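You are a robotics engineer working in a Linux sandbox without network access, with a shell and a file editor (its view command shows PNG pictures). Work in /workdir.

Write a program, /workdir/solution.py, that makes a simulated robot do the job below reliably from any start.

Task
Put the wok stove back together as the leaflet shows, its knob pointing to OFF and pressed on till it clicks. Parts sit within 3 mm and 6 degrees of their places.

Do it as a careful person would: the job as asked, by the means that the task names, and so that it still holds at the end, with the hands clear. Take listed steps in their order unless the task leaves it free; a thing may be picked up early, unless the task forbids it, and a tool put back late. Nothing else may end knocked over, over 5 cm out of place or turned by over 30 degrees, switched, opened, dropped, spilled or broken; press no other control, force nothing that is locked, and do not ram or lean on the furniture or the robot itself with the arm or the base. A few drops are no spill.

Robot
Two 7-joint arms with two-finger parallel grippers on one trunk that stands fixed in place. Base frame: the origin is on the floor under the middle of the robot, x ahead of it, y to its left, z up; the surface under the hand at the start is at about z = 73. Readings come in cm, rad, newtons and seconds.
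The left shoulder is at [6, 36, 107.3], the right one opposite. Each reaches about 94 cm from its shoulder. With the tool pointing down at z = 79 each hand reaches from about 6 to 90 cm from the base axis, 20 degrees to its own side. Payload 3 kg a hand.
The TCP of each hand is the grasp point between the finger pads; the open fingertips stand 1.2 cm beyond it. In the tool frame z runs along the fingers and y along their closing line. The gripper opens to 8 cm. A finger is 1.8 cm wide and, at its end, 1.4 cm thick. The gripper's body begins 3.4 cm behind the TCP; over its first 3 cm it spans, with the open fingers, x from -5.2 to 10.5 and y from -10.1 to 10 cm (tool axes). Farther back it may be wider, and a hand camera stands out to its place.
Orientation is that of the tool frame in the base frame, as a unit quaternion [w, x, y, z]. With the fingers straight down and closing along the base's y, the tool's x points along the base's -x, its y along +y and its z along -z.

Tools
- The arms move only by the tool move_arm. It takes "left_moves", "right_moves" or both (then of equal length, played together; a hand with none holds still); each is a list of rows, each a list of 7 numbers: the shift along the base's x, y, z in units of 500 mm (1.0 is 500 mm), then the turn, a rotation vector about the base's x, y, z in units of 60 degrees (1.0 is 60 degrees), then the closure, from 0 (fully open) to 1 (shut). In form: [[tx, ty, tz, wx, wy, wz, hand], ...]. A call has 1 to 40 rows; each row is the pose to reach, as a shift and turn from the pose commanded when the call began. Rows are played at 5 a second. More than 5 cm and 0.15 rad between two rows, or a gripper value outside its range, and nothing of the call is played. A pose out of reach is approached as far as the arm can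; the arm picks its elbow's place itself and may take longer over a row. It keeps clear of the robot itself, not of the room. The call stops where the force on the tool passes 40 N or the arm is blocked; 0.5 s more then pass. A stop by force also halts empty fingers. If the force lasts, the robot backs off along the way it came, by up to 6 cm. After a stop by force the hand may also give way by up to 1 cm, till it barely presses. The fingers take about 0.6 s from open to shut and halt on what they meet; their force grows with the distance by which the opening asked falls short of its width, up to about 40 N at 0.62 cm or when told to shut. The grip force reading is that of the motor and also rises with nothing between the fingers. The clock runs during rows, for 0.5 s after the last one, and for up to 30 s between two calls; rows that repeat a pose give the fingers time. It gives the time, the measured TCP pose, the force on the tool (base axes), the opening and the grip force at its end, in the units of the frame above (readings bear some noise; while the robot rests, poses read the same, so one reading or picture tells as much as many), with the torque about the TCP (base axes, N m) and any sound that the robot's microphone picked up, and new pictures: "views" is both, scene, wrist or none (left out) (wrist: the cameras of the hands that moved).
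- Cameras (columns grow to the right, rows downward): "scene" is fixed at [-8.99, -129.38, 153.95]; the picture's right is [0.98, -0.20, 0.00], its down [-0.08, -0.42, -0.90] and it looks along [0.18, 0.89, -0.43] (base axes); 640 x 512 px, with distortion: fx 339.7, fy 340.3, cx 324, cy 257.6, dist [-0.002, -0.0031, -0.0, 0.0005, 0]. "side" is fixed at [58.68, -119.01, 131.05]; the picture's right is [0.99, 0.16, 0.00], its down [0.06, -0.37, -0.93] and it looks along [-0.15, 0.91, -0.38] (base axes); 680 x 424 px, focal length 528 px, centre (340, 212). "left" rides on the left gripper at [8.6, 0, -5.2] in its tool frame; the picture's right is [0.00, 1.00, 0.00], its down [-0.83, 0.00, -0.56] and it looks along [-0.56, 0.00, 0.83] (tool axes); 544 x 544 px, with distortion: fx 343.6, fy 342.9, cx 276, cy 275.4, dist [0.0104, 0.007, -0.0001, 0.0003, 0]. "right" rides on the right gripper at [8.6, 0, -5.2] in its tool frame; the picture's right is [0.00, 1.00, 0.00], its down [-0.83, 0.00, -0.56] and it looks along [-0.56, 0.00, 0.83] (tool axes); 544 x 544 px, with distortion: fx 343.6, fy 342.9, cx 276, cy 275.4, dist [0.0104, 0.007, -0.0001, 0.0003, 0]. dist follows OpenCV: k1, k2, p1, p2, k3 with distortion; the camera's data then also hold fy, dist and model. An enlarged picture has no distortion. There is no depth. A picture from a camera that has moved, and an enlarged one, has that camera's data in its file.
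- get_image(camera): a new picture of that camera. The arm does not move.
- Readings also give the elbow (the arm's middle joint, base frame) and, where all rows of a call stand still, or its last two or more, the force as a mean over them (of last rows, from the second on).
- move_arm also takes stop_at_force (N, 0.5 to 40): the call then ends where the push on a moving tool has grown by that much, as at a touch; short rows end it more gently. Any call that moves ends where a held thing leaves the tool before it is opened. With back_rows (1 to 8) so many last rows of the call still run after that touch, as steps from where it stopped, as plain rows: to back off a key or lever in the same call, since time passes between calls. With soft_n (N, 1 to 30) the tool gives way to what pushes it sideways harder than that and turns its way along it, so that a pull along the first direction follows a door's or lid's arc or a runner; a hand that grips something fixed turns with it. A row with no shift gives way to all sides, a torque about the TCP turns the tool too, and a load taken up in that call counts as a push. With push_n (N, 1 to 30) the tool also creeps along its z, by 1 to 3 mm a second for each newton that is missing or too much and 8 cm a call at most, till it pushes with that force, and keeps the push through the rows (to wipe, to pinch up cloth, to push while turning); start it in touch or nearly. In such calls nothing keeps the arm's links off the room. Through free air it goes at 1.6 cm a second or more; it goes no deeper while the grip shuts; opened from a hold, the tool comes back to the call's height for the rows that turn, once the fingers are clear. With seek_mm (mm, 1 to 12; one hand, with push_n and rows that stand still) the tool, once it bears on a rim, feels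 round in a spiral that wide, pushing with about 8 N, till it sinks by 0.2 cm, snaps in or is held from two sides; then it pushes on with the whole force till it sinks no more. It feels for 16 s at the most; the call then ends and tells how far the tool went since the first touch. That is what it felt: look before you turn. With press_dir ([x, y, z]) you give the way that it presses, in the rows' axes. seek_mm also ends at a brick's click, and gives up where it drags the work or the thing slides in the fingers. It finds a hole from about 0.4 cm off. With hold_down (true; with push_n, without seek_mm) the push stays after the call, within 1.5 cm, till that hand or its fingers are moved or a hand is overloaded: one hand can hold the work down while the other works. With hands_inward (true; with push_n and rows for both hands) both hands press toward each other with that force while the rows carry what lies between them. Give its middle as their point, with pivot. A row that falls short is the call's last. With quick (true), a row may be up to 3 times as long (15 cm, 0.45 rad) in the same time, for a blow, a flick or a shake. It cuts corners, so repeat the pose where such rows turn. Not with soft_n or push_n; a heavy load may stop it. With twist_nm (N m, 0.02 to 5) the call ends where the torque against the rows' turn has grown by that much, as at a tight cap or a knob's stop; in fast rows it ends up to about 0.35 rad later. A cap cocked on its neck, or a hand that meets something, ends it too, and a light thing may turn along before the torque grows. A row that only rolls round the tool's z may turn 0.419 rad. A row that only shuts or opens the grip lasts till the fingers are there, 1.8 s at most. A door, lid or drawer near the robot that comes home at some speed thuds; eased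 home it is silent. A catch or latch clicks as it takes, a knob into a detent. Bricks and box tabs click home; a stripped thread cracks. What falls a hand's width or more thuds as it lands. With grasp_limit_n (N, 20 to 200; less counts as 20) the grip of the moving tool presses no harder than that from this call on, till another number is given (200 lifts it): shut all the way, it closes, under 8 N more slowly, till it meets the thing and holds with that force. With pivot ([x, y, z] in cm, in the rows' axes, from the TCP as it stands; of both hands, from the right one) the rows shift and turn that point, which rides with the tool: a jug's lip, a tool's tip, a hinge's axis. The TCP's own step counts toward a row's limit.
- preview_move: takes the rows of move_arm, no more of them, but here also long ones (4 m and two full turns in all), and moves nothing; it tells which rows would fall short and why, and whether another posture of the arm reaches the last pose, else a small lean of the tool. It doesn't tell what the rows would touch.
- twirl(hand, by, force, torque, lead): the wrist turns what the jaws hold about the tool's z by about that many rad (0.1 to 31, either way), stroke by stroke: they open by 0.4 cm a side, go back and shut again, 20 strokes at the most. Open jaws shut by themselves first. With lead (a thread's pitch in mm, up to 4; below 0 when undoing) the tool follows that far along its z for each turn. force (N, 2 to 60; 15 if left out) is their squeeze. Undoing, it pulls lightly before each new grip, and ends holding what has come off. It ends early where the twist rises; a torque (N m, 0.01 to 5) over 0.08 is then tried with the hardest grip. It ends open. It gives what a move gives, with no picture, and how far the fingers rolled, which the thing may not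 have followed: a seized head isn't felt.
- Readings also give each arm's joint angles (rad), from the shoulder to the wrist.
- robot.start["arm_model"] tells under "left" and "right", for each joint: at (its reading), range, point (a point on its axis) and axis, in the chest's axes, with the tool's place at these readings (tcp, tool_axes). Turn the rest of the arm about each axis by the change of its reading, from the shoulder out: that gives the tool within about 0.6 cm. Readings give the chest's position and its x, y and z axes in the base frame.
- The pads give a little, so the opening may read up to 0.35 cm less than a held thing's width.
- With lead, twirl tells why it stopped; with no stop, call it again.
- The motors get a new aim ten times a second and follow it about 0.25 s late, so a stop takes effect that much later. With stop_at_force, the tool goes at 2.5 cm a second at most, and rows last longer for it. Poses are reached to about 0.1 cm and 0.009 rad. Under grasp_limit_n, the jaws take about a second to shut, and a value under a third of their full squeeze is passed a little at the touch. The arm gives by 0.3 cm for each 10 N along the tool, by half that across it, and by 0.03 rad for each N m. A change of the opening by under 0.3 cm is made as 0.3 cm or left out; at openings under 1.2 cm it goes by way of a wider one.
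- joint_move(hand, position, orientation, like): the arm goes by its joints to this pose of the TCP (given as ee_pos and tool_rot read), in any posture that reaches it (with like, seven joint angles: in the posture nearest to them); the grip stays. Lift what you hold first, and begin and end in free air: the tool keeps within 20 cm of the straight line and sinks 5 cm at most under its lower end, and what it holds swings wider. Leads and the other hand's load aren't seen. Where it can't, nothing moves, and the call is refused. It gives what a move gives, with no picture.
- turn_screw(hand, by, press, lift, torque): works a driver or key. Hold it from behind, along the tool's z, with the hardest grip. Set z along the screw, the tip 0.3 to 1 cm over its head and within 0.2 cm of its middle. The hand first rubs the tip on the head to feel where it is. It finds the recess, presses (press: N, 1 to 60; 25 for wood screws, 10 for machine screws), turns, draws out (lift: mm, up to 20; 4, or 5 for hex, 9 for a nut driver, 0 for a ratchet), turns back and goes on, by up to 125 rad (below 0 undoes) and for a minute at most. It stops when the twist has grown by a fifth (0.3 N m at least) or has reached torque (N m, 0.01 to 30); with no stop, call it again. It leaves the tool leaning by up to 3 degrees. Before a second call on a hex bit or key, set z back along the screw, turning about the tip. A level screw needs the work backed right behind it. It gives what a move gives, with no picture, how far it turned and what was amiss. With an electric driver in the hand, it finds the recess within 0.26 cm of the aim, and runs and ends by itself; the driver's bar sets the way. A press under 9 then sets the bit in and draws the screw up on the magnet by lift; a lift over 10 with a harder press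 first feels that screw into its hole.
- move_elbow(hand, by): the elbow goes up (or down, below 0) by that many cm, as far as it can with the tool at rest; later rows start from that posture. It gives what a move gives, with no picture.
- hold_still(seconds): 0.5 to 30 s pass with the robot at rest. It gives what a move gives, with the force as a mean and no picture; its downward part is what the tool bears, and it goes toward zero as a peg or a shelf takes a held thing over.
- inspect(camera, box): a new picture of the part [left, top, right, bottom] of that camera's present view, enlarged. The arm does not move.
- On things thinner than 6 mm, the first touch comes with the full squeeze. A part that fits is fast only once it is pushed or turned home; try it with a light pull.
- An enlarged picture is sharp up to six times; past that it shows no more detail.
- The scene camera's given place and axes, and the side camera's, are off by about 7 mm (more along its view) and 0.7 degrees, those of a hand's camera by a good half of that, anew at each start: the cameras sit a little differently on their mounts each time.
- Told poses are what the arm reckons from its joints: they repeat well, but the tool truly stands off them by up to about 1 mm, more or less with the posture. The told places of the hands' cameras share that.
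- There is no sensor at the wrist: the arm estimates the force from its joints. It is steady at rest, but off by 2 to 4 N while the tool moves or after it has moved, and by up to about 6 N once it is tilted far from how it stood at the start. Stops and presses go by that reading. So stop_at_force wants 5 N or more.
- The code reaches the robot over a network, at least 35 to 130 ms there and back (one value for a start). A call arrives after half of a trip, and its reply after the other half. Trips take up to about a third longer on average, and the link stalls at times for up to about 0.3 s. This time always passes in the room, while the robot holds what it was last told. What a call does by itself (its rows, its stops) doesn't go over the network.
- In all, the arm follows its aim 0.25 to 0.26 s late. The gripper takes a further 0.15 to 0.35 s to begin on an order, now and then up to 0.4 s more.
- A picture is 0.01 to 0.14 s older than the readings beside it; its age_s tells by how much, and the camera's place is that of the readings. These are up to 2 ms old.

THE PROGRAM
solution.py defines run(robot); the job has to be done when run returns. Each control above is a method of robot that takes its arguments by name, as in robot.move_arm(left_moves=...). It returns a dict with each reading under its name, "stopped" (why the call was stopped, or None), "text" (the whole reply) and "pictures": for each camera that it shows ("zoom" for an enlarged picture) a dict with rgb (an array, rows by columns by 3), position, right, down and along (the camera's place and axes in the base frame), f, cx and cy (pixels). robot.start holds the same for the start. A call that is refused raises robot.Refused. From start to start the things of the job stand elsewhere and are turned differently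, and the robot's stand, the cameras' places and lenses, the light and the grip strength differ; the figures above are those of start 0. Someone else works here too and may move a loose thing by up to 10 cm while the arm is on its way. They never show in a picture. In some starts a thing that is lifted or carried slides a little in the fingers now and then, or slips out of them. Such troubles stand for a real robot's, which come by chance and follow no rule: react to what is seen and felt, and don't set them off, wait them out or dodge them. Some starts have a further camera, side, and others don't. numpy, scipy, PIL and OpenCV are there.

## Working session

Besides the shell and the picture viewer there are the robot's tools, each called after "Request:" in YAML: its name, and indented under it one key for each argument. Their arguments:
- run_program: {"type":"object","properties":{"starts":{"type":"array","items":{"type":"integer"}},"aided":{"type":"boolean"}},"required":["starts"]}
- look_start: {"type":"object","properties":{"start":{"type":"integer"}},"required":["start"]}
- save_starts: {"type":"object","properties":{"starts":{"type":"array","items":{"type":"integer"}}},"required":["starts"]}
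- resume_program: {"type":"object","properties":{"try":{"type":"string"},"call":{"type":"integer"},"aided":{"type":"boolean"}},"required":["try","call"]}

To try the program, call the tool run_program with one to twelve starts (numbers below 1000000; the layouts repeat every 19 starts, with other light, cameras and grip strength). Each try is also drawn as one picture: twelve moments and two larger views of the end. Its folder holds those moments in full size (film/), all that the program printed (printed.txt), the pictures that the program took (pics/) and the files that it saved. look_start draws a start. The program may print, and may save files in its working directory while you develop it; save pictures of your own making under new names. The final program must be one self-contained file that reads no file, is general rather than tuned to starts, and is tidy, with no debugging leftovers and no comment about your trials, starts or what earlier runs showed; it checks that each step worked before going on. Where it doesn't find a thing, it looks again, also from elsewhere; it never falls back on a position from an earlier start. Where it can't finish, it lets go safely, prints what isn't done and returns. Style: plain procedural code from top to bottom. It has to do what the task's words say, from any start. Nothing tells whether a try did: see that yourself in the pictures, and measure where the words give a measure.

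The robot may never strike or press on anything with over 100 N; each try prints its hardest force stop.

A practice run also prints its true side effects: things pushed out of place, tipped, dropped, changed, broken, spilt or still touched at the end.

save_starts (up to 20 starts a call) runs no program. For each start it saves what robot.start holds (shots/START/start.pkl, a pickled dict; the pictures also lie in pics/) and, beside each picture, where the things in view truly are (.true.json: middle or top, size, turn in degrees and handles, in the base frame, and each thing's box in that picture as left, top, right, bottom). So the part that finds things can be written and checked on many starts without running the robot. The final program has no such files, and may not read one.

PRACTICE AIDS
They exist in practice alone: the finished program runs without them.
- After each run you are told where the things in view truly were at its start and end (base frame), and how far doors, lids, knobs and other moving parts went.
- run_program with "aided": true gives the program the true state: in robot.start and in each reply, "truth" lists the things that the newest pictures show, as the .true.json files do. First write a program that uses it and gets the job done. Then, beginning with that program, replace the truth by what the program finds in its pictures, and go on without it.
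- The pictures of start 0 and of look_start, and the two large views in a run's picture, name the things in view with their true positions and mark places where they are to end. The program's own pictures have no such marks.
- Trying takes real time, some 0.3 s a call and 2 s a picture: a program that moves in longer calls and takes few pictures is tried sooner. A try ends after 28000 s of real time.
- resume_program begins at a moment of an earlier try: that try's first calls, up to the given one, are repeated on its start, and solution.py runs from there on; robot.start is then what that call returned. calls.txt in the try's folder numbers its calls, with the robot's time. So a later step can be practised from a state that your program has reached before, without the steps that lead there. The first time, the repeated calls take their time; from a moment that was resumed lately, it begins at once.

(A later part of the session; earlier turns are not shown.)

```bash
cd /workdir/dev/src; cat a_geometry.py b_vision.py
```

```text
"""Puts the wok stove back together in the leaflet's order.

Lengths are in cm and poses are 4 x 4 matrices in the base frame. Each thing has a model of
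solids and edges. The edges are fitted to the hand cameras' pictures to tell where the thing
is; the solids tell what hides it and what a hand would run into.
"""
from contextlib import suppress
from functools import lru_cache
from itertools import product
from types import SimpleNamespace

import cv2
import numpy as np
from scipy.optimize import least_squares
from scipy.spatial.transform import Rotation

HANDS = ("left", "right")
UP = np.array([0.0, 0.0, 1.0])


# ---------------------------------------------------------------- poses

def shift(x, y, z):
    pose = np.eye(4)
    pose[:3, 3] = x, y, z
    return pose


def spin(vector):
    pose = np.eye(4)
    pose[:3, :3] = cv2.Rodrigues(np.asarray(vector, float))[0]
    return pose


def turn(axis, degrees):
    return spin(np.radians(degrees) * np.eye(3)["xyz".index(axis)])


def spin_at(point, vector):
    return shift(*point) @ spin(vector) @ shift(*-np.asarray(point))


def raised(pose, height):
    return shift(0, 0, height) @ pose


def rotation_of(pose):
    return Rotation.from_matrix(pose[:3, :3]).as_rotvec()


def inverse(pose):
    return np.linalg.inv(pose)


def carry(pose, points):
    return np.asarray(points) @ pose[:3, :3].T + pose[:3, 3]


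def unit(vectors):
    return vectors / (np.linalg.norm(vectors, axis=-1, keepdims=True) + 1e-12)


def dot(a, b):
    return (a * b).sum(-1)


def tilt_of(pose):
    return np.degrees(np.arccos(np.clip(pose[2, 2], -1, 1)))


def heading_of(vector):
    return np.degrees(np.arctan2(vector[1], vector[0]))


def wrap(degrees):
    return (degrees + 180) % 360 - 180


# ---------------------------------------------------------------- models

def outline_normals(corners):
    """Outward normal of each side of an anticlockwise polygon; side k begins at corner k."""
    sides = np.roll(corners, -1, 0) - corners
    return unit(sides[:, ::-1] * [1, -1])


def ring(r0, r1, z0, z1, inner=0.0, outer=0.0, foot=0.0):
    """A ring or disc about z, with chamfers inside and outside its top and round its foot.

    An edge sample holds its point, its direction and the normals of its two faces.
    """
    corners = [(r0, z0), (r1 - foot, z0), (r1, z0 + foot), (r1, z1 - outer),
               (r1 - outer, z1), (r0 + inner, z1), (r0, z1 - inner)]
    corners = np.array(list(dict.fromkeys(corners)), float)
    normals = outline_normals(corners)
    edges = []
    for (r, z), a, b in zip(corners, np.roll(normals, 1, 0), normals):
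        if r > 0:
            angle = np.linspace(0, 2 * np.pi, int(20 + 9 * r), endpoint=False)
            out = np.stack([np.cos(angle), np.sin(angle), 0 * angle], 1)
            edges.append(np.stack([r * out + z * UP, np.cross(UP, out),
                                   a[0] * out + a[1] * UP, b[0] * out + b[1] * UP], 1))
    edges = np.concatenate(edges)
    low, high = z0 + foot, z1 - max(inner, outer)
    rings = [(r0, r1 - foot, z0, high), (r0, r1, low, high), (r0 + inner, r1 - outer, low, z1)]
    return SimpleNamespace(edges=edges, rounding=np.zeros(len(edges)),
                           rings=list(dict.fromkeys(rings)), blocks=[])


def block(corners, half, pose=np.eye(4), spacing=0.25, rounding=0.0, least=2):
    """A convex anticlockwise outline in x and z, reaching `half` to either side in y."""
    corners = np.array(corners, float)
    points = np.insert(corners, 1, 0, axis=1)
    normals = np.insert(outline_normals(corners), 1, 0, axis=1)
    side = np.array([0.0, 1.0, 0.0])
    lines = []
    for k, point in enumerate(points):
        following = points[(k + 1) % len(points)]
        lines.append((point - half * side, point + half * side, normals[k - 1], normals[k]))
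        lines += [(point + half * s, following + half * s, normals[k], s) for s in (side, -side)]
    edges = []
    for a, b, first, second in lines:
        count = max(least, int(np.linalg.norm(b - a) / spacing))
        edges += [(a + (b - a) * (k + 0.5) / count, unit(b - a), first, second) for k in range(count)]
    edges = np.array(edges) @ pose[:3, :3].T
    edges[:, 0] += pose[:3, 3]
    faces = np.vstack([normals, side, -side]) @ pose[:3, :3].T
    offsets = np.append(dot(normals, points), [half, half]) + faces @ pose[:3, 3]
    return SimpleNamespace(edges=edges, rounding=np.full(len(edges), rounding),
                           rings=[], blocks=[(faces, offsets)])


def box(x0, x1, half, z0, z1, **options):
    return block([(x0, z0), (x1, z0), (x1, z1), (x0, z1)], half, **options)


def depth_outside(shape, points):
    """About how far each point lies outside the shape (below 0: inside)."""
    radius, z = np.hypot(points[:, 0], points[:, 1]), points[:, 2]
    gaps = [np.maximum.reduce([r0 - radius if r0 else z0 - z, radius - r1, z0 - z, z - z1])
            for r0, r1, z0, z1 in shape.rings]
    gaps += [(points @ faces.T - offsets).max(1) for faces, offsets in shape.blocks]
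    return np.min(gaps, 0)


def join(*pieces):
    """One shape of several, without the edges that lie buried in another piece."""
    edges, rounding = [], []
    for piece in pieces:
        beside = [piece.edges[:, 0] + 0.04 * piece.edges[:, k] - 0.04 * piece.edges[:, 5 - k] for k in (2, 3)]
        free = np.ones(len(piece.edges), bool)
        for other in pieces:
            if other is not piece:
                free &= (depth_outside(other, beside[0]) > 0) & (depth_outside(other, beside[1]) > 0)
        edges.append(piece.edges[free])
        rounding.append(piece.rounding[free])
    return SimpleNamespace(edges=np.concatenate(edges), rounding=np.concatenate(rounding),
                           rings=[r for piece in pieces for r in piece.rings],
                           blocks=[b for piece in pieces for b in piece.blocks])


def height_of(shape):
    return shape.edges[:, 0, 2].max()


def radius_of(shape):
    return shape.edges[:, 0, 0].max()


def overturned(shape):
    return shift(0, 0, height_of(shape)) @ turn("x", 180)


def socket_at(pose):
    """Four walls round a slot for a support's foot."""
    options = dict(rounding=0.04, spacing=0.14)
    ends = [box(x - 0.2, x + 0.2, 0.95, 0, 1.8, pose=pose, **options) for x in (-1.15, 1.15)]
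    sides = [box(-0.95, 0.95, 0.2, 0, 1.8, pose=pose @ shift(0, y, 0), **options) for y in (-0.75, 0.75)]
    return join(*ends, *sides)


def spindle_at(pose):
    """A pin's edges, with a square core as its solid."""
    pin = ring(0, 0.3, 0, 1.4, outer=0.1)
    return SimpleNamespace(edges=carry_edges(pose, pin.edges), rounding=pin.rounding, rings=[],
                           blocks=box(-0.135, 0.135, 0.135, 0, 1.37, pose=pose).blocks)


def carry_edges(pose, edges):
    edges = edges @ pose[:3, :3].T
    edges[:, 0] += pose[:3, 3]
    return edges


@lru_cache(maxsize=None)
def fingers(opening):
    pieces = []
    for degrees in (90, -90):
        pose = turn("z", degrees) @ shift(opening / 2, 0, 0)
        pieces += [box(0, 1.45, 0.9, -0.7, 1.2, pose=pose, spacing=0.3),
                   block([(1.5, -2.3), (2.7, -2.3), (1.45, -0.55), (0.7, -0.7)], 1.0, pose, spacing=0.4),
                   box(1.0, 2.7, 1.05, -3.5, -2.3, pose=pose, spacing=0.5)]
    return join(*pieces)


# The stove's origin is on its top plate under the burner's middle; its knob is towards -x.
SOCKETS = [turn("z", degrees) @ shift(10.2, 0, 0) for degrees in (-45, 45, -135, 135)]
SPINDLE = shift(-13.0, 0, 0)
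COLLAR = ring(2.04, 3.0, 0, 1.6, inner=0.17, outer=0.07)
FITTINGS = join(COLLAR, spindle_at(SPINDLE), *[socket_at(pose) for pose in SOCKETS])
CASING = box(-15.7, 12.1, 12.9, -6.0, -0.02, spacing=0.7, rounding=0.2)
STOVE = join(FITTINGS, CASING)
STOVE_HEIGHT = 7.0
BOARD_HEIGHT = 1.2
BOARD = box(-17, 17, 40, -BOARD_HEIGHT, 0, spacing=0.8, rounding=0.3)
TABLE = box(-100, 100, 100, -5, 0, spacing=200)
HOLDER = box(-1.45, 1.45, 1.05, 0, 1.8, spacing=0.5)

# The hand without its fingers, in the tool frame: body, box at its back, camera, wrist.
PALM = join(block([(-3.1, -11), (3.1, -11), (2.1, -3.4), (-2.1, -3.4)], 10.2, spacing=0.7),
            box(-5.2, -3.0, 1.75, -8.2, -4.4, spacing=0.7),
            block([(7.5, -6.3), (9.1, -8.3), (11.1, -6.9), (9.7, -4.8)], 1.6, spacing=0.5),
            ring(0, 4.5, -25, -11))

# Room to keep out of, beyond the board's far edge, where the leaflet leans.
BEHIND_BOARD = block([(17, -BOARD_HEIGHT), (47, -BOARD_HEIGHT), (47, 40)], 70, spacing=200)


def hold(width, tips, at=(0, 0), turns=(0,), cost=0.0, from_below=False):
    """Fingers closing on `width` round a point of the part's plan, their tips at one of some heights (best first)."""
    return SimpleNamespace(**locals())


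def part(name, shape, seats, entry, holds, slack=0.8, keyed=False, tight=0, glides=0.0, reversible=False, standing=None):
    """A part's origin is under its middle, or under a support's foot.

    seats: where it belongs on the stove; entry: how far above a seat it meets what guides it
    slack: how far the fingers open to let go; keyed: it matters which way it points
    tight: the force that presses it home; glides: how far it slides down its guide once let go
    reversible: its two faces are alike; standing: what shows of it while it stands in a slot
    """
    return SimpleNamespace(**locals())


def by_wall(width, tips, radius, **options):
    return [hold(width, tips, (0, side), **options) for side in (-radius, radius)]


PAN = part("drip pan", join(ring(3.1, 7.7, 0, 0.35, inner=0.12), ring(7.7, 8.2, 0, 1.7, outer=0.05, foot=0.35)),
           [shift(0, 0, 0)], 1.6, by_wall(0.56, (0.6, 0.85), 7.92) + by_wall(5.2, (1.3, 0.8), 5.6, from_below=True))
BASE = part("burner base", join(ring(0, 1.95, 0, 1.5, foot=0.2), ring(0, 5.2, 1.5, 2.3, outer=0.05),
                                ring(0, 3.53, 2.3, 2.88, outer=0.15), ring(0, 1.1, 2.88, 4.7, outer=0.15)),
            [shift(0, 0, 0.1)], 1.5, [hold(2.2, (3.1, 3.4)), hold(3.9, (1.3, 1.0), from_below=True)])
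FLAME_RING = part("flame ring", ring(3.6, 5.2, 0, 1.4, inner=0.09, outer=0.06),
                  [shift(0, 0, 2.4)], 0.6, by_wall(1.7, (0.72,), 4.34), slack=0.6, reversible=True)
RING_CAP = part("ring cap", join(ring(3.1, 3.5, 0, 0.7, foot=0.06), ring(3.1, 5.4, 0.7, 1.4, outer=0.06)),
                [shift(0, 0, 3.1)], 0.7,
                by_wall(2.42, (0.25, 0.45, 0.7), 4.19) + by_wall(2.42, (1.2, 1.05, 0.9), 4.19, from_below=True), slack=0.34)
CROWN = part("burner crown", ring(1.15, 2.05, 0, 2.6, inner=0.125, outer=0.06, foot=0.06),
             [shift(0, 0, 2.98)], 0.72, [hold(4.1, (0.58, 1.68)), hold(4.1, (2.0, 1.3), from_below=True)],
             glides=1.1, reversible=True)
CENTRE_CAP = part("centre cap", join(ring(0, 1.08, 0, 0.7, foot=0.15), ring(0, 2.35, 0.7, 1.6, outer=0.2)),
                  [shift(0, 0, 4.88)], 0.7, [hold(4.7, (0.25, 0.45, 0.75)), hold(4.7, (1.4, 1.25, 1.1), from_below=True)],
                  tight=26)
CAST = dict(half=0.5, rounding=0.06, least=12)
POST_AND_ARM = (block([(-0.9, 1.87), (1.6, 1.87), (1.6, 9.0), (0.65, 9.2), (-0.9, 8.6)], **CAST),
                block([(-4.0, 6.7), (-0.9, 6.3), (-0.9, 8.6), (-4.0, 7.4)], **CAST))
SUPPORT = part("wok support", join(box(-0.9, 0.9, z0=0, z1=1.87, **CAST), *POST_AND_ARM), SOCKETS, 1.8,
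               [hold(1.0, (5.8, 6.5, 7.2), turns=(0, 180)), hold(1.0, (6.0, 6.5, 7.0), (-2, 0), (0, 180), 3),
                hold(5.6, (5.7,), (-1.2, 0), (90, -90), 6)],
               slack=1.0, keyed=True, standing=join(*POST_AND_ARM))
# The knob's white pointer lies along its x; OFF is printed on the spindle's +y side.
KNOB = part("gas knob", join(ring(0.33, 1.9, 0, 1.4), ring(0, 1.9, 1.4, 2.4, outer=0.2)),
            [SPINDLE @ shift(0, 0, 0.1) @ turn("z", 90)], 1.3,
            [hold(3.8, (0.35, 0.7, 1.2), turns=range(0, 360, 10)),
             hold(3.8, (2.0, 1.3), turns=range(0, 360, 30), from_below=True)],
            keyed=True, tight=33)
LEAFLET_ORDER = (PAN, BASE, FLAME_RING, RING_CAP, CROWN, CENTRE_CAP, SUPPORT, KNOB)


# ---------------------------------------------------------------- pictures

def thing(shape, pose, margin=0.0):
    return SimpleNamespace(shape=shape, pose=pose, margin=margin)


def told_camera(picture):
    pose = shift(*picture["position"])
    axes = np.transpose([picture["right"], picture["down"], picture["along"]])
    pose[:3, :3] = Rotation.from_matrix(axes).as_matrix()
    return pose


def make_view(picture, camera, in_front):
    """A picture made ready for finding edges; `in_front` lists what may hide them."""
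    image = cv2.GaussianBlur(np.sqrt(picture["rgb"].astype(np.float32) / 255 + 0.01), (0, 0), 0.9)
    dx, dy = (cv2.Sobel(image, cv2.CV_32F, *order, scale=1 / 8) for order in ((1, 0), (0, 1)))
    xx, yy, xy = dot(dx, dx), dot(dy, dy), dot(dx, dy)
    grain = max(float(np.sqrt(np.percentile(xx + yy, 35))), 0.0012)
    xx, yy, xy = (cv2.GaussianBlur(a, (0, 0), 1.3) for a in (xx, yy, xy))
    slant = np.dstack([xx - yy, 2 * xy]) / (xx + yy + (2.5 * grain + 0.008) ** 2)[..., None]
    return SimpleNamespace(rgb=picture["rgb"], image=image, slant=slant, grain=grain, camera=camera,
                           to_camera=inverse(camera), f=picture["f"], in_front=in_front,
                           centre=np.array([picture["cx"], picture["cy"]]) - 0.5)


def project(view, points):
    local = carry(view.to_camera, points)
    return view.centre + view.f * local[..., :2] / np.maximum(local[..., 2:], 1e-3)


def in_picture(view, pixels, border=4):
    return ((pixels > border) & (pixels < np.array(view.image.shape[1::-1]) - border)).all(-1)


def sample(image, pixels):
    pixels = pixels.astype(np.float32)
    return cv2.remap(image, pixels[..., 0], pixels[..., 1], cv2.INTER_LINEAR)


def hidden_by(other, points, eye):
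    """Which lines of sight from the points to the eye pass through the other thing."""
    to_local = inverse(other.pose)
    start = carry(to_local, points)
    ray = carry(to_local, eye) - start + 1e-9
    grow = other.margin - 0.02
    hidden = np.zeros(len(points), bool)
    closest = -dot(start[:, :2], ray[:, :2]) / dot(ray[:, :2], ray[:, :2])
    for r0, r1, z0, z1 in other.shape.rings:
        ends = np.sort((np.array([[z0 - grow], [z1 + grow]]) - start[:, 2]) / ray[:, 2], 0).clip(0, 1)
        along = np.vstack([ends, closest.clip(*ends)])
        radius = np.hypot(start[:, 0] + along * ray[:, 0], start[:, 1] + along * ray[:, 1])
        hidden |= (ends[1] > ends[0]) & (radius[2] < r1 + grow) & (radius.max(0) > r0 - grow)
    for faces, offsets in other.shape.blocks:
        rate = ray @ faces.T
        along = (offsets + grow - start @ faces.T) / rate
        hidden |= np.where(rate < 0, along, 0).max(1) < np.where(rate > 0, along, 1).min(1)
    return hidden


def visible_edges(view, shape, pose, others):
    """Points and directions of the edges in sight, and the directions across them."""
    edges = carry_edges(pose, shape.edges)
    eye = view.camera[:3, 3]
    facing = dot(edges[:, 2:], unit(eye - edges[:, :1])) > 0.03
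    end_on = abs(dot(edges[:, 1], unit(eye - edges[:, 0]))) > 0.95
    keep = np.flatnonzero(facing.any(1) & ~end_on & in_picture(view, project(view, edges[:, 0])))
    for other in [thing(shape, pose), *view.in_front, *others]:
        keep = keep[~hidden_by(other, edges[keep, 0], eye)]
    points, along, first, second = edges[keep].transpose(1, 0, 2)
    across = unit(np.cross(along, eye - points))
    corner = (first + second) / (1 + dot(first, second))[:, None]
    outline = across * np.sign(dot(across, corner))[:, None]
    surface = np.where(facing[keep].all(1)[:, None], unit(corner), outline)
    return points + shape.rounding[keep, None] * (surface - corner), along, across


def edge_offsets(view, points, along, across, reach):
    """How far across each model edge the picture's edge lies, and how clear it is (0 to 1)."""
    pixel = carry(view.to_camera, points)[:, 2] / view.f
    at = project(view, points)
    step = project(view, points + pixel[:, None] * across) - at
    slide = unit(project(view, points + pixel[:, None] * along) - at)
    width = np.maximum(reach / pixel, 1.0)[:, None]
    steps = np.arange(-int(2.2 * width.max()) - 3, int(2.2 * width.max()) + 4)
    line = at[:, None] + steps[:, None] * step[:, None]
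    profile = sum(sample(view.image, line + a * slide[:, None]) for a in (-2, 0, 2)) / 3
    slope = np.linalg.norm(profile[:, 2:] - profile[:, :-2], axis=2) / 2
    before, here, after, steps = slope[:, :-2], slope[:, 1:-1], slope[:, 2:], steps[2:-2]
    peak = (here >= before) & (here > after) & in_picture(view, line[:, 2:-2], 3)
    strength = np.maximum(here - 1.3 * view.grain, 0) * peak
    best = (np.sqrt(strength) * np.exp(-0.5 * (steps / width) ** 2)).argmax(1)
    before, here, after, strength = (a[np.arange(len(best)), best] for a in (before, here, after, strength))
    fraction = 0.5 * (before - after) / np.minimum(before - 2 * here + after, -1e-6)
    return (steps[best] + fraction.clip(-1, 1)) * pixel, np.minimum(strength / (2 * view.grain + 0.006), 1), pixel


COARSE = (0.3, 0.2, 0.14, 0.1, 0.07, 0.05, 0.03)
FINE = (0.1, 0.07, 0.05, 0.03, 0.02)
FREE = (0, 0, 0, 0, 0, 0)
LEVEL = (0, 0, 300, 3e4, 3e4, 0)
SLIDING = (0, 0, 300, 3e4, 3e4, 3e3)
CLAMPED = (0, 0, 0, 3e3, 3e3, 3e3)


def fit(views, shape, pose, others=(), reaches=COARSE, stiff=FREE):
    """Moves a model on to the pictures' edges. Gives its pose and the share of edges that match.

    `stiff` weighs against shifts along, then turns about, the base's x, y and z.
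    """
    first = pose
    for k, reach in enumerate(reaches):
        if k % 2 == 0:
            local = [[a @ pose[:3, :3] for a in (points - pose[:3, 3], along)]
                     for points, along, _ in (visible_edges(view, shape, pose, others) for view in views)]
        found = []
        for view, (points, along) in zip(views, local):
            if len(points):
                points, along = carry(pose, points), along @ pose[:3, :3].T
                across = unit(np.cross(along, view.camera[:3, 3] - points))
                found.append((points, across, *edge_offsets(view, points, along, across, reach)))
        if sum(len(f[0]) for f in found) < 25:
            return pose, 0.0
        points, across, offsets, clear, pixel = (np.concatenate(a) for a in zip(*found))
        middle = points.mean(0)
        slopes = np.hstack([across, np.cross(points - middle, across)])
        so_far = pose @ inverse(first)
        moved = np.append(middle - carry(inverse(so_far), middle), rotation_of(so_far))
        damping = np.array([0.05, 0.05, 0.05, 0.4, 0.4, 0.4])
        change = np.zeros(6)
        for spread in (1.5, 0.8, 0.5, 0.5):
            weight = clear / (1 + ((offsets - slopes @ change) / (spread * np.maximum(reach, pixel))) ** 2) ** 2
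            weighted = slopes.T * weight
            change = np.linalg.solve(weighted @ slopes + np.diag(damping + stiff), weighted @ offsets - stiff * moved)
        pose = shift(*change[:3]) @ spin_at(middle, change[3:]) @ pose
    misfit = (offsets - slopes @ change) / np.hypot(0.015, 0.7 * pixel)
    return pose, float(np.mean(clear * np.exp(-0.5 * misfit ** 2)))


def sweep(view, shape, pose, half, others=(), samples=90):
    """Slides a model over a level square. Gives the pose where it matches best, and how well."""
    points, along, _ = visible_edges(view, shape, pose, others)
    if len(points) < 30:
        return pose, 0.0
    chosen = np.linspace(0, len(points) - 1, min(samples, len(points))).astype(int)
    points, along = points[chosen], along[chosen]
    line = unit(project(view, points + 0.01 * along) - project(view, points))
    slant = np.stack([line[:, 1] ** 2 - line[:, 0] ** 2, -2 * line[:, 0] * line[:, 1]], 1).astype(np.float32)
    count = int(np.ceil(half * view.f / np.linalg.norm(pose[:3, 3] - view.camera[:3, 3]) / 2.5))
    steps = np.linspace(-half, half, 2 * min(count, 20) + 1)
    grid = np.stack(np.meshgrid(steps, steps, 0), -1).reshape(-1, 3)
    x, y, z = (np.float32(a)[:, None] + np.float32(b) for a, b in
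               zip(view.to_camera[:3, :3] @ grid.T, carry(view.to_camera, points).T))
    found = cv2.remap(view.slant, x / z * view.f + np.float32(view.centre[0]),
                      y / z * view.f + np.float32(view.centre[1]), cv2.INTER_LINEAR)
    match = found.reshape(len(grid), -1) @ slant.ravel() / len(points)
    return shift(*grid[match.argmax()]) @ pose, float(match.max())
```

```bash
cd /workdir/dev/src; cat c_search.py d_arms.py
```

```text
def ranked(results):
    return sorted(results, key=lambda result: -result[1])


def best_of(results):
    return ranked(results)[0]


def apart(results, distance):
    """The results, best first, without those that lie near a better one."""
    kept = []
    for pose, score in ranked(results):
        if all(np.linalg.norm((pose - other)[:2, 3]) > distance for other, _ in kept):
            kept.append((pose, score))
    return kept


def polish(views, shape, pose, others=(), spread=0.15, lean=3.0, tries=8, stiff=FREE):
    """Fits from several nearby first guesses, as chamfers put look-alike edges side by side."""
    chance = np.random.default_rng(0)
    best = fit(views, shape, pose, others, FINE, stiff)
    middle = carry(pose, shape.edges[:, 0].mean(0))
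    sight = unit(middle - views[-1].camera[:3, 3])
    free = np.array(stiff) == 0
    for k in range(tries):
        nudge = (0.4 * chance.normal(0, spread, 3) + 2 * chance.normal(0, spread) * sight) * free[:3]
        twist = np.radians(chance.normal(0, lean, 3)) * free[3:]
        twist -= (twist @ pose[:3, 2]) * pose[:3, 2]
        guess = shift(*nudge) @ spin_at(middle, twist) @ (best[0] if k > tries / 2 else pose)
        best = best_of([best, fit(views, shape, guess, others, FINE if k % 2 else COARSE, stiff)])
    return best_of([best, fit(views, shape, best[0], others, FINE[2:], stiff)])


def leanings(shape):
    """The ways in which a round part may lean, as turns about its middle."""
    radius, height = radius_of(shape), height_of(shape)
    angles = (7, 14) if radius > 7 else (9, 18) if radius > 4 else (13, 26, 38)
    turns = [np.eye(4)]
    for k, degrees in enumerate(angles):
        for angle in np.linspace(0, 2 * np.pi, 12 if k else 8, endpoint=False):
            turns.append(spin_at(UP * height / 2, np.radians(degrees) * np.array([np.cos(angle), np.sin(angle), 0])))
    return turns


def attitudes(shape):
    """A round part turned every way, with its middle over the origin and its lowest point at that level."""
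    count = int(25 + 45 * radius_of(shape))
    for k in range(count):
        pose = turn("z", 137.5 * k) @ turn("y", np.degrees(np.arccos(1 - 2 * k / (count - 1))))
        points = carry(pose, shape.edges[:, 0])
        yield shift(*-points[:, :2].mean(0), -points[:, 2].min()) @ pose


def share_in_sight(view, shape, pose, others):
    """1 for a thing in plain sight, less where much of it is hidden or outside the picture."""
    return min(len(visible_edges(view, shape, pose, others)[0]) / (0.35 * len(shape.edges)), 1.0)


def is_edge_on(view, pose):
    """Seen so, a round part's edges are straight lines, and any straight line would pass for it."""
    return abs(unit(view.camera[:3, 3] - pose[:3, 3]) @ pose[:3, 2]) < 0.35


def without_edges_of(view, known):
    """The view with the edges of known things rubbed out, so that a search passes them by."""
    slant = view.slant.copy()
    for one in known:
        for pixel in project(view, visible_edges(view, one.shape, one.pose, known)[0]):
            cv2.circle(slant, (round(pixel[0]), round(pixel[1])), 3, (0, 0), -1)
    return SimpleNamespace(**{**vars(view), "slant": slant})


def scan(view, shape, levels, heading=0.0, others=()):
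    """Where in the picture an upright model matches, best first; `levels` gives a place's height."""
    found = []
    for x in np.arange(28.0, 96, 8):
        for y in np.arange(-64.0, 65, 8):
            pose = shift(x, y, levels(x, y)) @ turn("z", heading)
            if in_picture(view, project(view, pose[:3, 3]), -10):
                pose, match = sweep(view, shape, pose, 4.1, others, 60)
                found.append((pose, match * share_in_sight(view, shape, pose, others)))
    return apart(found, 2.5)


def settle(view, shape, pose, others, half=1.6):
    """The best fit of a round part near an upright first guess, however it leans."""
    swept = [sweep(view, shape, pose @ leaning, half, others) for leaning in leanings(shape)]
    return best_of([fit([view], shape, guess, others) for guess, _ in ranked(swept[1:])[:3] + swept[:1]])


def find_stove(view, level):
    found = []
    for collar, _ in scan(view, COLLAR, lambda x, y: level)[:4]:
        swept = [sweep(view, STOVE, collar @ turn("z", degrees), 0.6, samples=250) for degrees in range(0, 360, 3)]
        for guess, _ in ranked(swept)[:4]:
            found.append(fit([view], STOVE, guess, reaches=(0.5, 0.4) + COARSE, stiff=(0, 0, 0, 300, 300, 0)))
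    return best_of(found + [(None, 0.0)])


def with_pointer(view, pose):
    """The knob's pose turned to its pointer, or None if no such pair of straight edges shows on its top."""
    headings, radii, sides = np.arange(0, 360, 1.5), np.arange(0.4, 1.62, 0.05), np.arange(-17, 18) * 0.02
    stripe = np.stack(np.meshgrid(radii, sides, 2.44), -1).reshape(-1, 3)
    pixels = np.array([project(view, carry(pose @ turn("z", heading), stripe)) for heading in headings])
    light = sample(view.image, pixels).reshape(len(headings), len(sides), len(radii), 3)
    steps, sides = np.linalg.norm(light[:, 4:] - light[:, :-4], axis=3) + 1e-6, sides[2:-2]
    straight = np.percentile(steps, 30, axis=2)
    strength = np.sqrt(straight[:, 3:10].max(1) * straight[:, -10:-3].max(1))
    best = strength.argmax()
    if strength[best] < 2.2 * strength[abs(wrap(headings - headings[best])) > 40].max():
        return None
    middle = sum(np.average(sides[half, None] + 0 * radii, 0, steps[best, half] ** 4) / 2
                 for half in (sides < -0.07, sides > 0.07))
    slope = (np.polyfit(radii, middle, 1)[0] + np.mean(middle / radii)) / 2
    return pose @ turn("z", headings[best] + np.degrees(slope))


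def is_dark(view, shape, pose):
    """Whether the picture is clearly darker within a model's outline than it is on the whole."""
    inside = project(view, carry(pose, shape.edges[:, 0] - 0.3 * shape.edges[:, 2:].sum(1)))
    return np.median(sample(view.image, inside[None])) < 0.87 * np.median(view.image)


def measure(view, kind, guess, others, either_way_up=False):
    """A loose or seated part's pose near a guess, or None if it isn't there."""
    in_holder = kind is SUPPORT
    shape, stiff = (kind.standing, LEVEL) if in_holder else (kind.shape, FREE)
    pose, score = polish([view], shape, guess, others, stiff=stiff)
    if score < 0.72:
        guess = sweep(view, shape, guess, 1.6, others)[0] if in_holder else settle(view, shape, guess, others)[0]
        pose, score = best_of([(pose, score + 0.02), polish([view], shape, guess, others, stiff=stiff)])
    if kind.reversible and pose[2, 2] < -0.3:
        pose, score = polish([view], shape, pose @ overturned(shape), others)
    if either_way_up and not (in_holder or kind.reversible):
        other_way, other_score = polish([view], shape, pose @ overturned(shape), others)
        pose, score = (other_way, other_score) if other_score > score + 0.04 else (pose, score)
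    if score < 0.5 or in_holder and not is_dark(view, shape, pose):
        return None
    return with_pointer(view, pose) if kind is KNOB and tilt_of(pose) < 45 else pose


def measure_held(view, kind, guess, tool):
    """A held part's pose, or None. It may have slid down between the pads, or been turned there."""
    expected = max(len(visible_edges(view, kind.shape, guess, ())[0]), 1)

    def tried(first, *options):
        pose, score = fit([view], kind.shape, first, (), *options)
        in_sight = min(len(visible_edges(view, kind.shape, pose, ())[0]) / expected, 1)
        return pose, score * in_sight - 0.008 * tilt_of(inverse(guess) @ pose)

    best = guess, 0.0
    for degrees in (0, -5, 5, -10, 10):
        turned = spin_at(tool[:3, 3], np.radians(degrees) * tool[:3, 1]) @ guess
        fits = [tried(shift(*side * tool[:3, 1] - slid * UP) @ turned, COARSE, CLAMPED)
                for slid in np.arange(-0.3, 2.6, 0.3) for side in (-0.12, 0.12)]
        best = best_of([best] + [tried(pose, FINE) for pose, _ in ranked(fits)[:4]])
        if best[1] > 0.68:
            break
    if best[1] < 0.45:
        return None
    pointed = with_pointer(view, best[0]) if kind is KNOB else None
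    return best[0] if pointed is None else pointed


# ---------------------------------------------------------------- arms

DOWN = turn("y", 180)
OPEN = 8.0


class Stuck(Exception):
    """The job can't go on."""


class Dropped(Exception):
    """The held part has left the fingers."""


def tool_pose(reading, hand):
    pose = shift(*reading[hand + "_ee_pos"])
    pose[:3, :3] = Rotation.from_quat(np.roll(reading[hand + "_tool_rot"], -1)).as_matrix()
    return pose


def make_arm(robot, hand):
    """`aim` and `asked` are the commanded pose and opening, `tool` and `opening` the measured ones.

    `stove` is where the stove stands by this arm's own camera and joints.
    """
    start = robot.start
    tool, picture = tool_pose(start, hand), start["pictures"][hand]
    shoulder = np.add(start["chest position"], np.dot(start["arm_model"][hand]["point"][1], start["chest axes"]))
    return SimpleNamespace(robot=robot, hand=hand, side=np.sign(shoulder[1]), shoulder=shoulder,
                           aim=tool, tool=tool, asked=OPEN, opening=start[hand + "_opening"], load=None,
                           force=np.zeros(3), snapped=False, stove=None,
                           lens=picture, mount=inverse(tool) @ told_camera(picture), mount_error=np.eye(4))


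def play(arm, poses, **options):
    """Moves the tool through the poses. Tells whether it got to the last one."""
    for first in range(0, len(poses), 20):
        batch = poses[first:first + 20]
        rows = [[*(pose - arm.aim)[:3, 3] / 50, *rotation_of(pose @ inverse(arm.aim)) / np.radians(60),
                 1 - arm.asked / OPEN] for pose in batch]
        reply = arm.robot.move_arm(**{arm.hand + "_moves": np.array(rows).tolist()}, **options)
        arm.tool, arm.opening = tool_pose(reply, arm.hand), reply[arm.hand + "_opening"]
        arm.force = np.array(reply[arm.hand + "_force"])
        arm.snapped |= any(sound in str(reply.get("heard")) for sound in ("snap", "click"))
        fell_short = "out of reach" in reply["text"] or np.linalg.norm((arm.tool - batch[-1])[:3, 3]) > 2.5
        arm.aim = arm.tool if reply["stopped"] or fell_short or "push_n" in options else batch[-1]
        if arm.load and arm.opening < arm.load.width - 0.45:
            item, arm.load = arm.load.item, None
            item.pose, item.last_seen, item.astray = None, arm.tool, True
            raise Dropped
        miss = inverse(batch[-1]) @ arm.aim
        if reply["stopped"] or fell_short and np.linalg.norm([*miss[:3, 3], *10 * rotation_of(miss)]) > 1:
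            return False
    return True


def grip(arm, opening):
    arm.asked = min(opening, OPEN)
    for _ in range(3):
        if play(arm, [arm.aim] * 3):
            break


def spare_reach(arm, pose):
    """How much farther the wrist could be from the shoulder."""
    flange = pose[:3, 3] - 20.7 * pose[:3, 2] - arm.shoulder
    along = flange @ pose[:3, 2]
    return 71.9 - np.hypot(along, np.linalg.norm(flange - along * pose[:3, 2]) - 8.8)


def within_reach(arm, pose, spare=2.5):
    """The pose, drawn in towards the shoulder if it is too far out."""
    inward = unit((arm.shoulder - pose[:3, 3]) * [1, 1, 0])
    for _ in range(3):
        pose = shift(*inward * max(spare - spare_reach(arm, pose), 0)) @ pose
    return pose


def easiest_yaw(arm, pose):
    return heading_of(pose[:3, 3] - arm.shoulder) - 45 * arm.side


def yaw_of(arm, pose):
    """The hand's turn about the vertical, counted the way round that its wrist can go."""
    *_, z, w = Rotation.from_matrix((pose @ DOWN)[:3, :3]).as_quat()
    easiest = easiest_yaw(arm, pose)
    return easiest + wrap(2 * heading_of((w, z)) - easiest)


def twist_of(arm, pose):
    """How far the wrist's last joint is from the middle of its range, with the elbow up."""
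    flange = pose[:3, 3] - 20.7 * pose[:3, 2] - arm.shoulder
    outward, span = unit(flange), np.clip(71.9 - spare_reach(arm, pose), 20, 71.8)
    rise = np.arccos((32.6 ** 2 + span ** 2 - 39.3 ** 2) / (2 * 32.6 * span))
    elbow = 32.6 * (np.cos(rise) * outward + np.sin(rise) * unit(UP - outward[2] * outward))
    by_yaw = yaw_of(arm, pose) - easiest_yaw(arm, pose)
    return by_yaw + wrap(heading_of((elbow - flange) @ pose[:3, :3]) + 45 * arm.side - by_yaw)


def line(arm, start, goal, pace=3.5):
    """Evenly spaced poses from one pose to another."""
    ends = []
    for pose in (start, goal):
        yaw = yaw_of(arm, pose)
        ends.append([*pose[:3, 3], yaw, *rotation_of(turn("z", -yaw) @ pose @ DOWN)])
    change = np.subtract(ends[1], ends[0])
    angle = np.radians(abs(change[3])) + np.linalg.norm(change[4:])
    count = int(max(np.linalg.norm(change[:3]) / pace, angle / 0.13)) + 1
    return [shift(*a[:3]) @ turn("z", a[3]) @ spin(a[4:]) @ DOWN for a in np.linspace(*ends, count + 1)[1:]]


def glide(arm, goal, pace=3.5, **options):
    return play(arm, line(arm, arm.aim, goal, pace) + [goal], **options)


def gap_between(first, second):
    """About how far apart two things are."""
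    gaps = []
    for one, other in ((first, second), (second, first)):
        points = carry(inverse(other.pose) @ one.pose, one.shape.edges[::3, 0])
        gaps.append(depth_outside(other.shape, points).min())
    return min(gaps) - first.margin - second.margin


def clearance(moving, standing):
    return min((gap_between(a, b) for a in moving for b in standing), default=np.inf)


def hand_at(pose, opening, load=None):
    things = [thing(PALM, pose, 0.25), thing(fingers(round(opening, 1)), pose)]
    return things + ([thing(load.item.kind.shape, pose @ load.pose)] if load else [])


def held_by(arm):
    return [thing(arm.load.item.kind.shape, arm.tool @ arm.load.pose, 0.15)] if arm.load else []


def travel(arm, goal, standing):
    """Goes up, across and down to the goal, no higher than it takes to clear what stands about, and ends slowly."""
    start = arm.aim
    spare = min(spare_reach(arm, start), spare_reach(arm, goal), 2.5)
    for height in min(start[2, 3], goal[2, 3]) + np.arange(0, 30, 2):
        ends = [raised(pose, max(height - pose[2, 3], 0)) for pose in (start, goal)]
        across = [within_reach(arm, pose, spare) for pose in ends[:1] + line(arm, *ends)]
        if all(clearance(hand_at(pose, arm.opening, arm.load), standing) > (2 if arm.load else 1.2) for pose in across):
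            break
    corners = [start] + across + [goal]
    path = [start] + [pose for a, b in zip(corners, corners[1:]) for pose in line(arm, a, b, 3.5 if arm.load else 4.5)]
    paces = [1.1 if np.linalg.norm((pose - goal)[:3, 3]) < 4 else 5 for pose in path[1:]]
    return play(arm, [pose for a, b, pace in zip(path, path[1:], paces) for pose in line(arm, a, b, pace)] + [goal])


def rest_pose(arm):
    return shift(40, 42 * arm.side, 108) @ DOWN


def unwind(arm):
    """Takes the hand up and back to its rest by the joints, into the posture that the arm began in."""
    glide(arm, raised(arm.aim, max(100 - arm.aim[2, 3], 0)))
    try:
        reply = arm.robot.joint_move(hand=arm.hand, position=rest_pose(arm)[:3, 3].tolist(), orientation=[0, 0, 1, 0],
                                     like=list(arm.robot.start[arm.hand + "_joint angles"]))
    except arm.robot.Refused:
        return
    arm.aim = arm.tool = tool_pose(reply, arm.hand)


def viewpoint(arm, point, distance, yaw, lean):
    """Where the tool has to be for its camera to face a point."""
    pose = turn("z", yaw) @ turn("y", -lean) @ DOWN
    return within_reach(arm, shift(*(point - carry(pose @ arm.mount, UP * distance))) @ pose)


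def look(arm, target=None):
    """The hand camera's view, enlarged to a thing and its margin if one is given."""
    size = np.array(arm.lens["rgb"].shape[1::-1])
    middle, half = size / 2, size.min() / 2
    if target:
        camera = arm.tool @ arm.mount @ arm.mount_error
        points = carry(inverse(camera) @ target.pose, target.shape.edges[:, 0])
        scale = arm.lens["f"] / np.maximum(points[:, 2:], 2)
        pixels = [arm.lens["cx"], arm.lens["cy"]] + scale * points[:, :2]
        low = (pixels - scale * target.margin).min(0).clip(0, size)
        high = (pixels + scale * target.margin).max(0).clip(0, size)
        half = np.clip((high - low).max() / 2, half / 6, half)
        middle = np.clip((low + high) / 2, half, size - half)
    area = [int(value) for value in (*middle - half, *middle + half)]
    picture = arm.robot.inspect(camera=arm.hand, box=area)["pictures"]["zoom"]
    own_fingers = thing(fingers(round(arm.opening, 1)), arm.tool, 0.15)
    return make_view(picture, told_camera(picture) @ arm.mount_error, [own_fingers])
```

```bash
cd /workdir/dev/src; cat e_find.py f_plan.py
```

```text
# ---------------------------------------------------------------- finding things

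TABLE_GUESS = 73.0

# Points of the worktop to face, each with the hand's yaw and lean.
STATIONS = [(66, -22, 0, -15), (66, 22, 0, -15), (64, -1, 0, -15), (48, -38, 0, -25), (48, 38, 0, -25),
            (42, 1, 0, -30), (80, -12, 170, -35), (80, 12, -170, -35), (72, -45, 60, -15), (72, 45, -60, -15)]

# Views of the stove for checking a camera: yaw, lean and how far to aim beside its middle.
CHECK_VIEWS = [(0, -25, 0), (0, 25, 6), (65, 0, -7), (-65, 0, 7), (-160, -30, -6), (-110, -15, 0), (-35, 10, -6), (35, -10, 6)]


def pose_of(job, item):
    return job.stove @ item.seat if item.seated else item.pose


def scenery(job, without=None):
    """All that is known to stand about."""
    if job.stove is None:
        return []
    things = [thing(TABLE, raised(job.board, -BOARD_HEIGHT)), thing(BOARD, job.board), thing(STOVE, job.stove)]
    things += [thing(HOLDER, pose) for pose in job.holders] + job.giving_hand
    return things + [thing(item.kind.shape, pose_of(job, item)) for item in job.items
                     if pose_of(job, item) is not None and item is not without]


def screens(job, without=None):
    """The things that may hide a part."""
    return scenery(job, without)[2:]


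def level_at(job, x, y):
    on_board = depth_outside(BOARD, carry(inverse(job.board), [[x, y, job.board[2, 3] - 0.5]]))[0] < 0
    return job.board[2, 3] - (0 if on_board else BOARD_HEIGHT)


def go(job, arm, goal):
    """Takes a hand to a pose, once the other hand is out of its way. Tells whether it got there."""
    if clearance(hand_at(goal, arm.opening, arm.load), scenery(job)) < -0.3:
        return False
    standing = scenery(job) + ([] if job.board is None else [thing(BEHIND_BOARD, job.board)])
    for other in job.arms:
        if other is not arm and not other.load and np.linalg.norm((other.aim - rest_pose(other))[:3, 3]) > 1:
            if not travel(other, rest_pose(other), standing):
                unwind(other)
    if travel(arm, goal, standing):
        return True
    unwind(arm)
    return travel(arm, goal, standing)


def view_from(job, station):
    x, y, yaw, lean = station
    arm = next(arm for arm in job.arms if arm.side * y >= 0)
    if arm.asked < OPEN:
        grip(arm, OPEN)
    go(job, arm, viewpoint(arm, np.array([x, y, TABLE_GUESS]), 48, yaw, lean))
    return arm, look(arm)


def board_under(stove):
    return shift(*stove[:3, 3]) @ turn("z", heading_of(stove[:3, 0])) @ shift(-1.8, 0, -STOVE_HEIGHT)


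def locate_stove(job):
    for station in STATIONS:
        _, view = view_from(job, station)
        pose, score = find_stove(view, TABLE_GUESS + BOARD_HEIGHT + STOVE_HEIGHT)
        if score > 0.5:
            job.stove, job.board = pose, board_under(pose)
            return
    raise Stuck("the stove was not found")


def refit_stove(view, pose, others, half, turns=(-2, 0, 2), stiff=FREE):
    guess = best_of([sweep(view, STOVE, pose @ turn("z", degrees), half, others, 250) for degrees in turns])[0]
    return best_of([fit([view], STOVE, first, others, (0.4,) + COARSE, stiff) for first in (pose, guess)])


def solve_mount(sightings, stove):
    """The error of a camera's told pose, and the stove's pose, that agree with all its sightings."""
    marks = FITTINGS.edges[::25, 0]

    def unpack(values):
        return shift(*values[:3]) @ spin(values[3:6]), stove @ shift(*values[6:9]) @ spin(values[9:])

    def misfit(values):
        error, pose = unpack(values)
        terms = [0.6 * values[:3], 40 * values[3:6], 300 * pose[2, :2]]
        for told, seen in sightings:
            expected, found = carry(inverse(told @ error) @ pose, marks), carry(seen, marks)
            terms.append((expected[:, :2] * found[:, 2:] / expected[:, 2:] - found[:, :2]).ravel())
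        return np.concatenate(terms)

    return unpack(least_squares(misfit, np.zeros(12)).x)


def feel_plate(job, arm):
    """Pictures tell heights least well, so the shut fingertips touch the stove's plate lightly."""
    spot = job.stove @ shift(-8, 0, 1.2) @ DOWN
    grip(arm, 0)
    go(job, arm, raised(spot, 1.5))
    for _ in range(12):
        if not glide(arm, raised(arm.aim, -0.25), 0.1) or (arm.tool - arm.aim)[2, 3] > 0.2:
            break
    rise = (arm.tool - spot)[2, 3]
    glide(arm, raised(spot, 5))
    arm.mount_error = inverse(arm.mount) @ shift(0, 0, -rise) @ arm.mount @ arm.mount_error
    job.stove = raised(job.stove, rise)


def calibrate(job, arm):
    """Looks at the stove from several sides to learn how the camera really sits on the hand."""
    sightings = []
    facing = heading_of(job.stove[:3, 3] - arm.shoulder)
    for yaw, lean, aside in CHECK_VIEWS:
        yaw = facing + yaw * arm.side
        go(job, arm, viewpoint(arm, job.stove[:3, 3] + carry(turn("z", yaw), [0, aside, 0]), 31, yaw, lean))
        view = look(arm, thing(FITTINGS, job.stove, 3))
        pose, score = refit_stove(view, job.stove, [], 1.5 if sightings else 3.0)
        if score > 0.5:
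            sightings.append((view.camera @ inverse(arm.mount_error), view.to_camera @ pose))
            arm.mount_error, job.stove = solve_mount(sightings, job.stove)
        if len(sightings) == 5:
            feel_plate(job, arm)
            arm.stove, job.board = job.stove, board_under(job.stove)
            return
    raise Stuck(f"the {arm.hand} hand's camera could not be checked against the stove")


def refit_board(job, view):
    guess = sweep(view, BOARD, job.board, 4, screens(job), 200)[0]
    pose, score = fit([view], BOARD, guess, screens(job), (0.5, 0.4, 0.3, 0.2, 0.15), LEVEL)
    if score > 0.5:
        job.board = pose


def sight(job, arm, item, guess, resting=True):
    """Takes an enlarged picture round a guess. Gives the part's pose if it is seen to rest there."""
    view, others = look(arm, thing(item.kind.shape, guess, 2.0)), screens(job, item) + held_by(arm)
    pose = measure(view, item.kind, guess, others, item.astray)
    if pose is None or tilt_of(pose) > 42 and not item.astray or share_in_sight(view, item.kind.shape, pose, others) < 0.4:
        return None
    standing = [one for one in scenery(job, item) if one.shape is not HOLDER]
    return pose if not resting or abs(clearance([thing(item.kind.shape, pose)], standing)) < 0.5 else None


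def seen_again(job, arm, item, resting=True):
    """Measures a part anew, or forgets it if it has left its place."""
    pose = sight(job, arm, item, item.pose, resting)
    if pose is None:
        forget(item)
    item.pose = pose
    return pose is not None


def confirm(job, arm, item, guess):
    """As `sight`, but from two places for a part that has gone astray or that may be a drawing on the leaflet."""
    pose = sight(job, arm, item, guess)
    if pose is None or carry(inverse(job.board), pose[:3, 3])[0] < 16 and (item.kind is SUPPORT or not item.astray):
        return pose
    glide(arm, shift(-3, -8 * arm.side, 0) @ arm.aim)
    again = sight(job, arm, item, pose)
    if item.kind is SUPPORT or again is None:
        return None
    middle = UP * height_of(item.kind.shape) / 2
    agree = np.linalg.norm(carry(again - pose, middle)) < 0.5 and abs(again[:3, 2] @ pose[:3, 2]) > 0.99
    return again if agree else None


def hunt(job, arm, view, item):
    """Looks more closely at the likeliest places for a part in a wide view."""
    shape, others = item.kind.standing or item.kind.shape, screens(job)
    unexplained = without_edges_of(view, scenery(job)[1:])
    matches = scan(unexplained, shape, lambda x, y: level_at(job, x, y), heading_of(job.board[:3, 0]), others)
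    free = [pose for pose, match in matches if match > 0.35 and clearance([thing(shape, pose)], others) > -0.8]
    for guess in free[:4]:
        item.pose = confirm(job, arm, item, guess)
        if item.pose is not None:
            if item.kind is SUPPORT:
                job.holders.append(item.pose)
            return


def likely_poses(job, view, shape, point):
    """How a round part may lie near a point, any way up, on the stove or beside it; best first."""
    standing = scenery(job)
    unexplained, guesses = without_edges_of(view, standing[1:]), []
    for x, y in np.mgrid[-12:13:8, -12:13:8].reshape(2, -1).T + point:
        beyond_stove = depth_outside(CASING, carry(inverse(job.stove), [[x, y, job.stove[2, 3] - 3]]))[0]
        levels = [level_at(job, x, y)] if beyond_stove > -4 else []
        levels += [job.stove[2, 3] + 0.5, job.stove[2, 3] + 3.5] if beyond_stove < 4 else []
        guesses += [shift(x, y, z) @ pose for z in levels for pose in attitudes(shape)]
    matches = [sweep(unexplained, shape, guess, 4.1, samples=60) for guess in guesses if not is_edge_on(view, guess)]
    fits = [fit([view], shape, guess, screens(job), (0.5, 0.4) + COARSE) for guess, _ in ranked(matches)[:60]]
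    return apart([(pose, score + sweep(unexplained, shape, pose, 0.1)[1]) for pose, score in fits if score > 0.35
                  and not is_edge_on(view, pose) and abs(clearance([thing(shape, pose)], standing)) < 1.8], 1.0)


def rummage(job, item, station):
    """Looks more closely at the likeliest poses of a part that has gone astray."""
    arm, view = view_from(job, station)
    for guess, _ in likely_poses(job, view, item.kind.shape, station[:2])[:4]:
        item.pose = confirm(job, arm, item, guess)
        if item.pose is not None:
            return


def survey(job, station):
    """Forgets the loose parts that have left their places in this view, and seeks the missing ones."""
    arm, view = view_from(job, station)
    refit_board(job, view)
    for item in job.items:
        shape, others = item.kind.standing or item.kind.shape, screens(job, item)
        if not item.seated and item.pose is not None and share_in_sight(view, shape, item.pose, others) == 1:
            if sweep(view, shape, item.pose, 0.5, others)[1] < 0.3:
                forget(item)
    missed = set()
    for item in job.items:
        if not item.seated and item.pose is None and item.kind.name not in missed:
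            hunt(job, arm, view, item)
            if item.pose is None:
                missed.add(item.kind.name)


def forget(item):
    item.last_seen, item.pose = item.pose, None


def locate(job, item):
    """Looks from one station after another, nearest to the part's last place first."""
    x, y = item.last_seen[:2, 3]
    stations = sorted(STATIONS, key=lambda station: np.hypot(station[0] - x, station[1] - y))
    side = 1 if y > 0 else -1
    if item.astray and item.kind is not SUPPORT:
        for station in (x, y, -170 * side, -30), (x, y, -20 * side, -15):
            if item.pose is None:
                rummage(job, item, station)
    for station in stations:
        if item.pose is None:
            survey(job, station)
    for station in stations:
        if item.pose is None and item.kind is not SUPPORT:
            item.astray = True
            rummage(job, item, station)
    if item.pose is None:
        raise Stuck(f"the {item.kind.name} was not found")


# ---------------------------------------------------------------- planning

APPROACH_SLACK = 1.3


def spun(place):
    return [place @ turn("z", degrees) for degrees in range(0, 360, 15)]


def alike(kind, place):
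    """The poses of a part that do as well as this one."""
    return [place] if kind.keyed else spun(place)


def grasps(kind):
    """Each way to hold a part: its cost, the tool's pose on the part and the width held; best first."""
    ways = []
    for way in kind.holds:
        for lean in range(-50, 51, 10):
            reach_down = 1.2 * np.cos(np.radians(lean)) + 0.9 * abs(np.sin(np.radians(lean)))
            for rank, tips in enumerate(way.tips):
                cost = way.cost + rank + max(lean / 7, -lean / 10) * (2 if way.at[1] else 1)
                spot = shift(*way.at, tips) @ turn("y", 180 * way.from_below) @ shift(0, 0, reach_down)
                poses = [spot @ turn("z", degrees) @ turn("y", -lean) @ DOWN for degrees in way.turns]
                ways += [SimpleNamespace(cost=cost, pose=pose, width=way.width) for pose in poses]
    return sorted(ways, key=lambda way: way.cost)


def strain(arm, pose, before):
    """What a pose costs the arm in reach, in the wrist's twist and in turning from the pose before."""
    reach = min(spare_reach(arm, pose), spare_reach(arm, raised(pose, 5)))
    yaw, sideways = yaw_of(arm, pose), max(tilt_of(pose @ DOWN) - 50, 0)
    if reach < 0.4 or sideways > 50 or abs(yaw - easiest_yaw(arm, pose)) > 160:
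        return np.inf
    twist = abs(twist_of(arm, pose)) + 2.1 * sideways
    if twist > 150:
        return np.inf
    across = max(-arm.side * pose[1, 3] - 12, 0)
    turning = abs(yaw - yaw_of(arm, before))
    return max(3 - reach, 0) ** 2 + max(twist - 115, 0) / 20 + turning / 150 + across / 4 + sideways / 10


def backed_off(job, pose, distance):
    """A grasp's pose, backed off by the steepest way between the pads, or straight back from the other hand."""
    way = -pose[:3, 2] if job.giving_hand else unit(UP - pose[2, 1] * pose[:3, 1])
    return shift(*distance * way) @ pose


def crowding(job, item, pose, opening, least):
    """What a pose costs by taking the hand near other things; nearer than `least` won't do."""
    hand = hand_at(pose, opening) + hand_at(backed_off(job, pose, 2.5), opening)[1:]
    standing = scenery(job, item)
    if clearance(hand, standing) < least:
        return np.inf
    beside = clearance([thing(one.shape, raised(one.pose, 0.6), one.margin) for one in hand], standing)
    behind = clearance(hand, [thing(BEHIND_BOARD, job.board)])
    return 5 * max(0.8 - beside, 0) + 3 * max(1.5 - behind, 0)


def best_pose(job, arm, item, places, grasp, opening, before, limit=np.inf, least=0.12):
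    """The cheapest pose of the tool for a grasp on a part at any one of the places, with its cost."""
    poses = [place @ grasp for place in places]
    best = np.inf, None
    for cost, pose in sorted(((strain(arm, pose, before), pose) for pose in poses), key=lambda way: way[0]):
        if cost >= min(best[0], limit):
            break
        cost += crowding(job, item, pose, opening, least)
        if cost < best[0] - 0.05:
            best = cost, pose
    return best


def plan_move(job, item, stops):
    """The best hand and grasp to take a part to some stops, each a choice of places; or None."""
    kind, best, limit = item.kind, None, 40.0
    for way in grasps(kind):
        if way.cost >= limit or gap_between(thing(PALM, way.pose), thing(kind.shape, np.eye(4))) < 0.4:
            continue
        for arm in (arm for arm in job.arms if not arm.load):
            cost, pick = best_pose(job, arm, item, alike(kind, item.pose), way.pose, way.width + APPROACH_SLACK,
                                   arm.aim, limit - way.cost)
            cost += way.cost
            for places in stops:
                if cost < limit:
                    cost += best_pose(job, arm, item, places, way.pose, way.width + kind.slack, pick, limit - cost)[0]
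            if cost < limit:
                best, limit = SimpleNamespace(arm=arm, grasp=inverse(item.pose) @ pick, width=way.width, cost=cost), cost
    return best


def pose_for(job, arm, places, before):
    """The tool's pose that brings the held part to one of the places, or None."""
    load = arm.load
    opening = load.width + load.item.kind.slack
    return best_pose(job, arm, load.item, places, inverse(load.pose), opening, before, least=-0.15)[1]


def free_places(job, item):
    """Places on the board with room for a part; roomy ones near where it was come first."""
    places = [job.board @ shift(x, y, 0) for x in range(-11, 11, 3) for y in range(-34, 35, 4)]
    rooms = [(place, clearance([thing(item.kind.shape, place)], screens(job, item))) for place in places]
    return [place for place, _ in ranked((place, min(room, 10) - 0.1 * np.linalg.norm((place - item.last_seen)[:2, 3]))
                                         for place, room in rooms if room > 0.7)]
```

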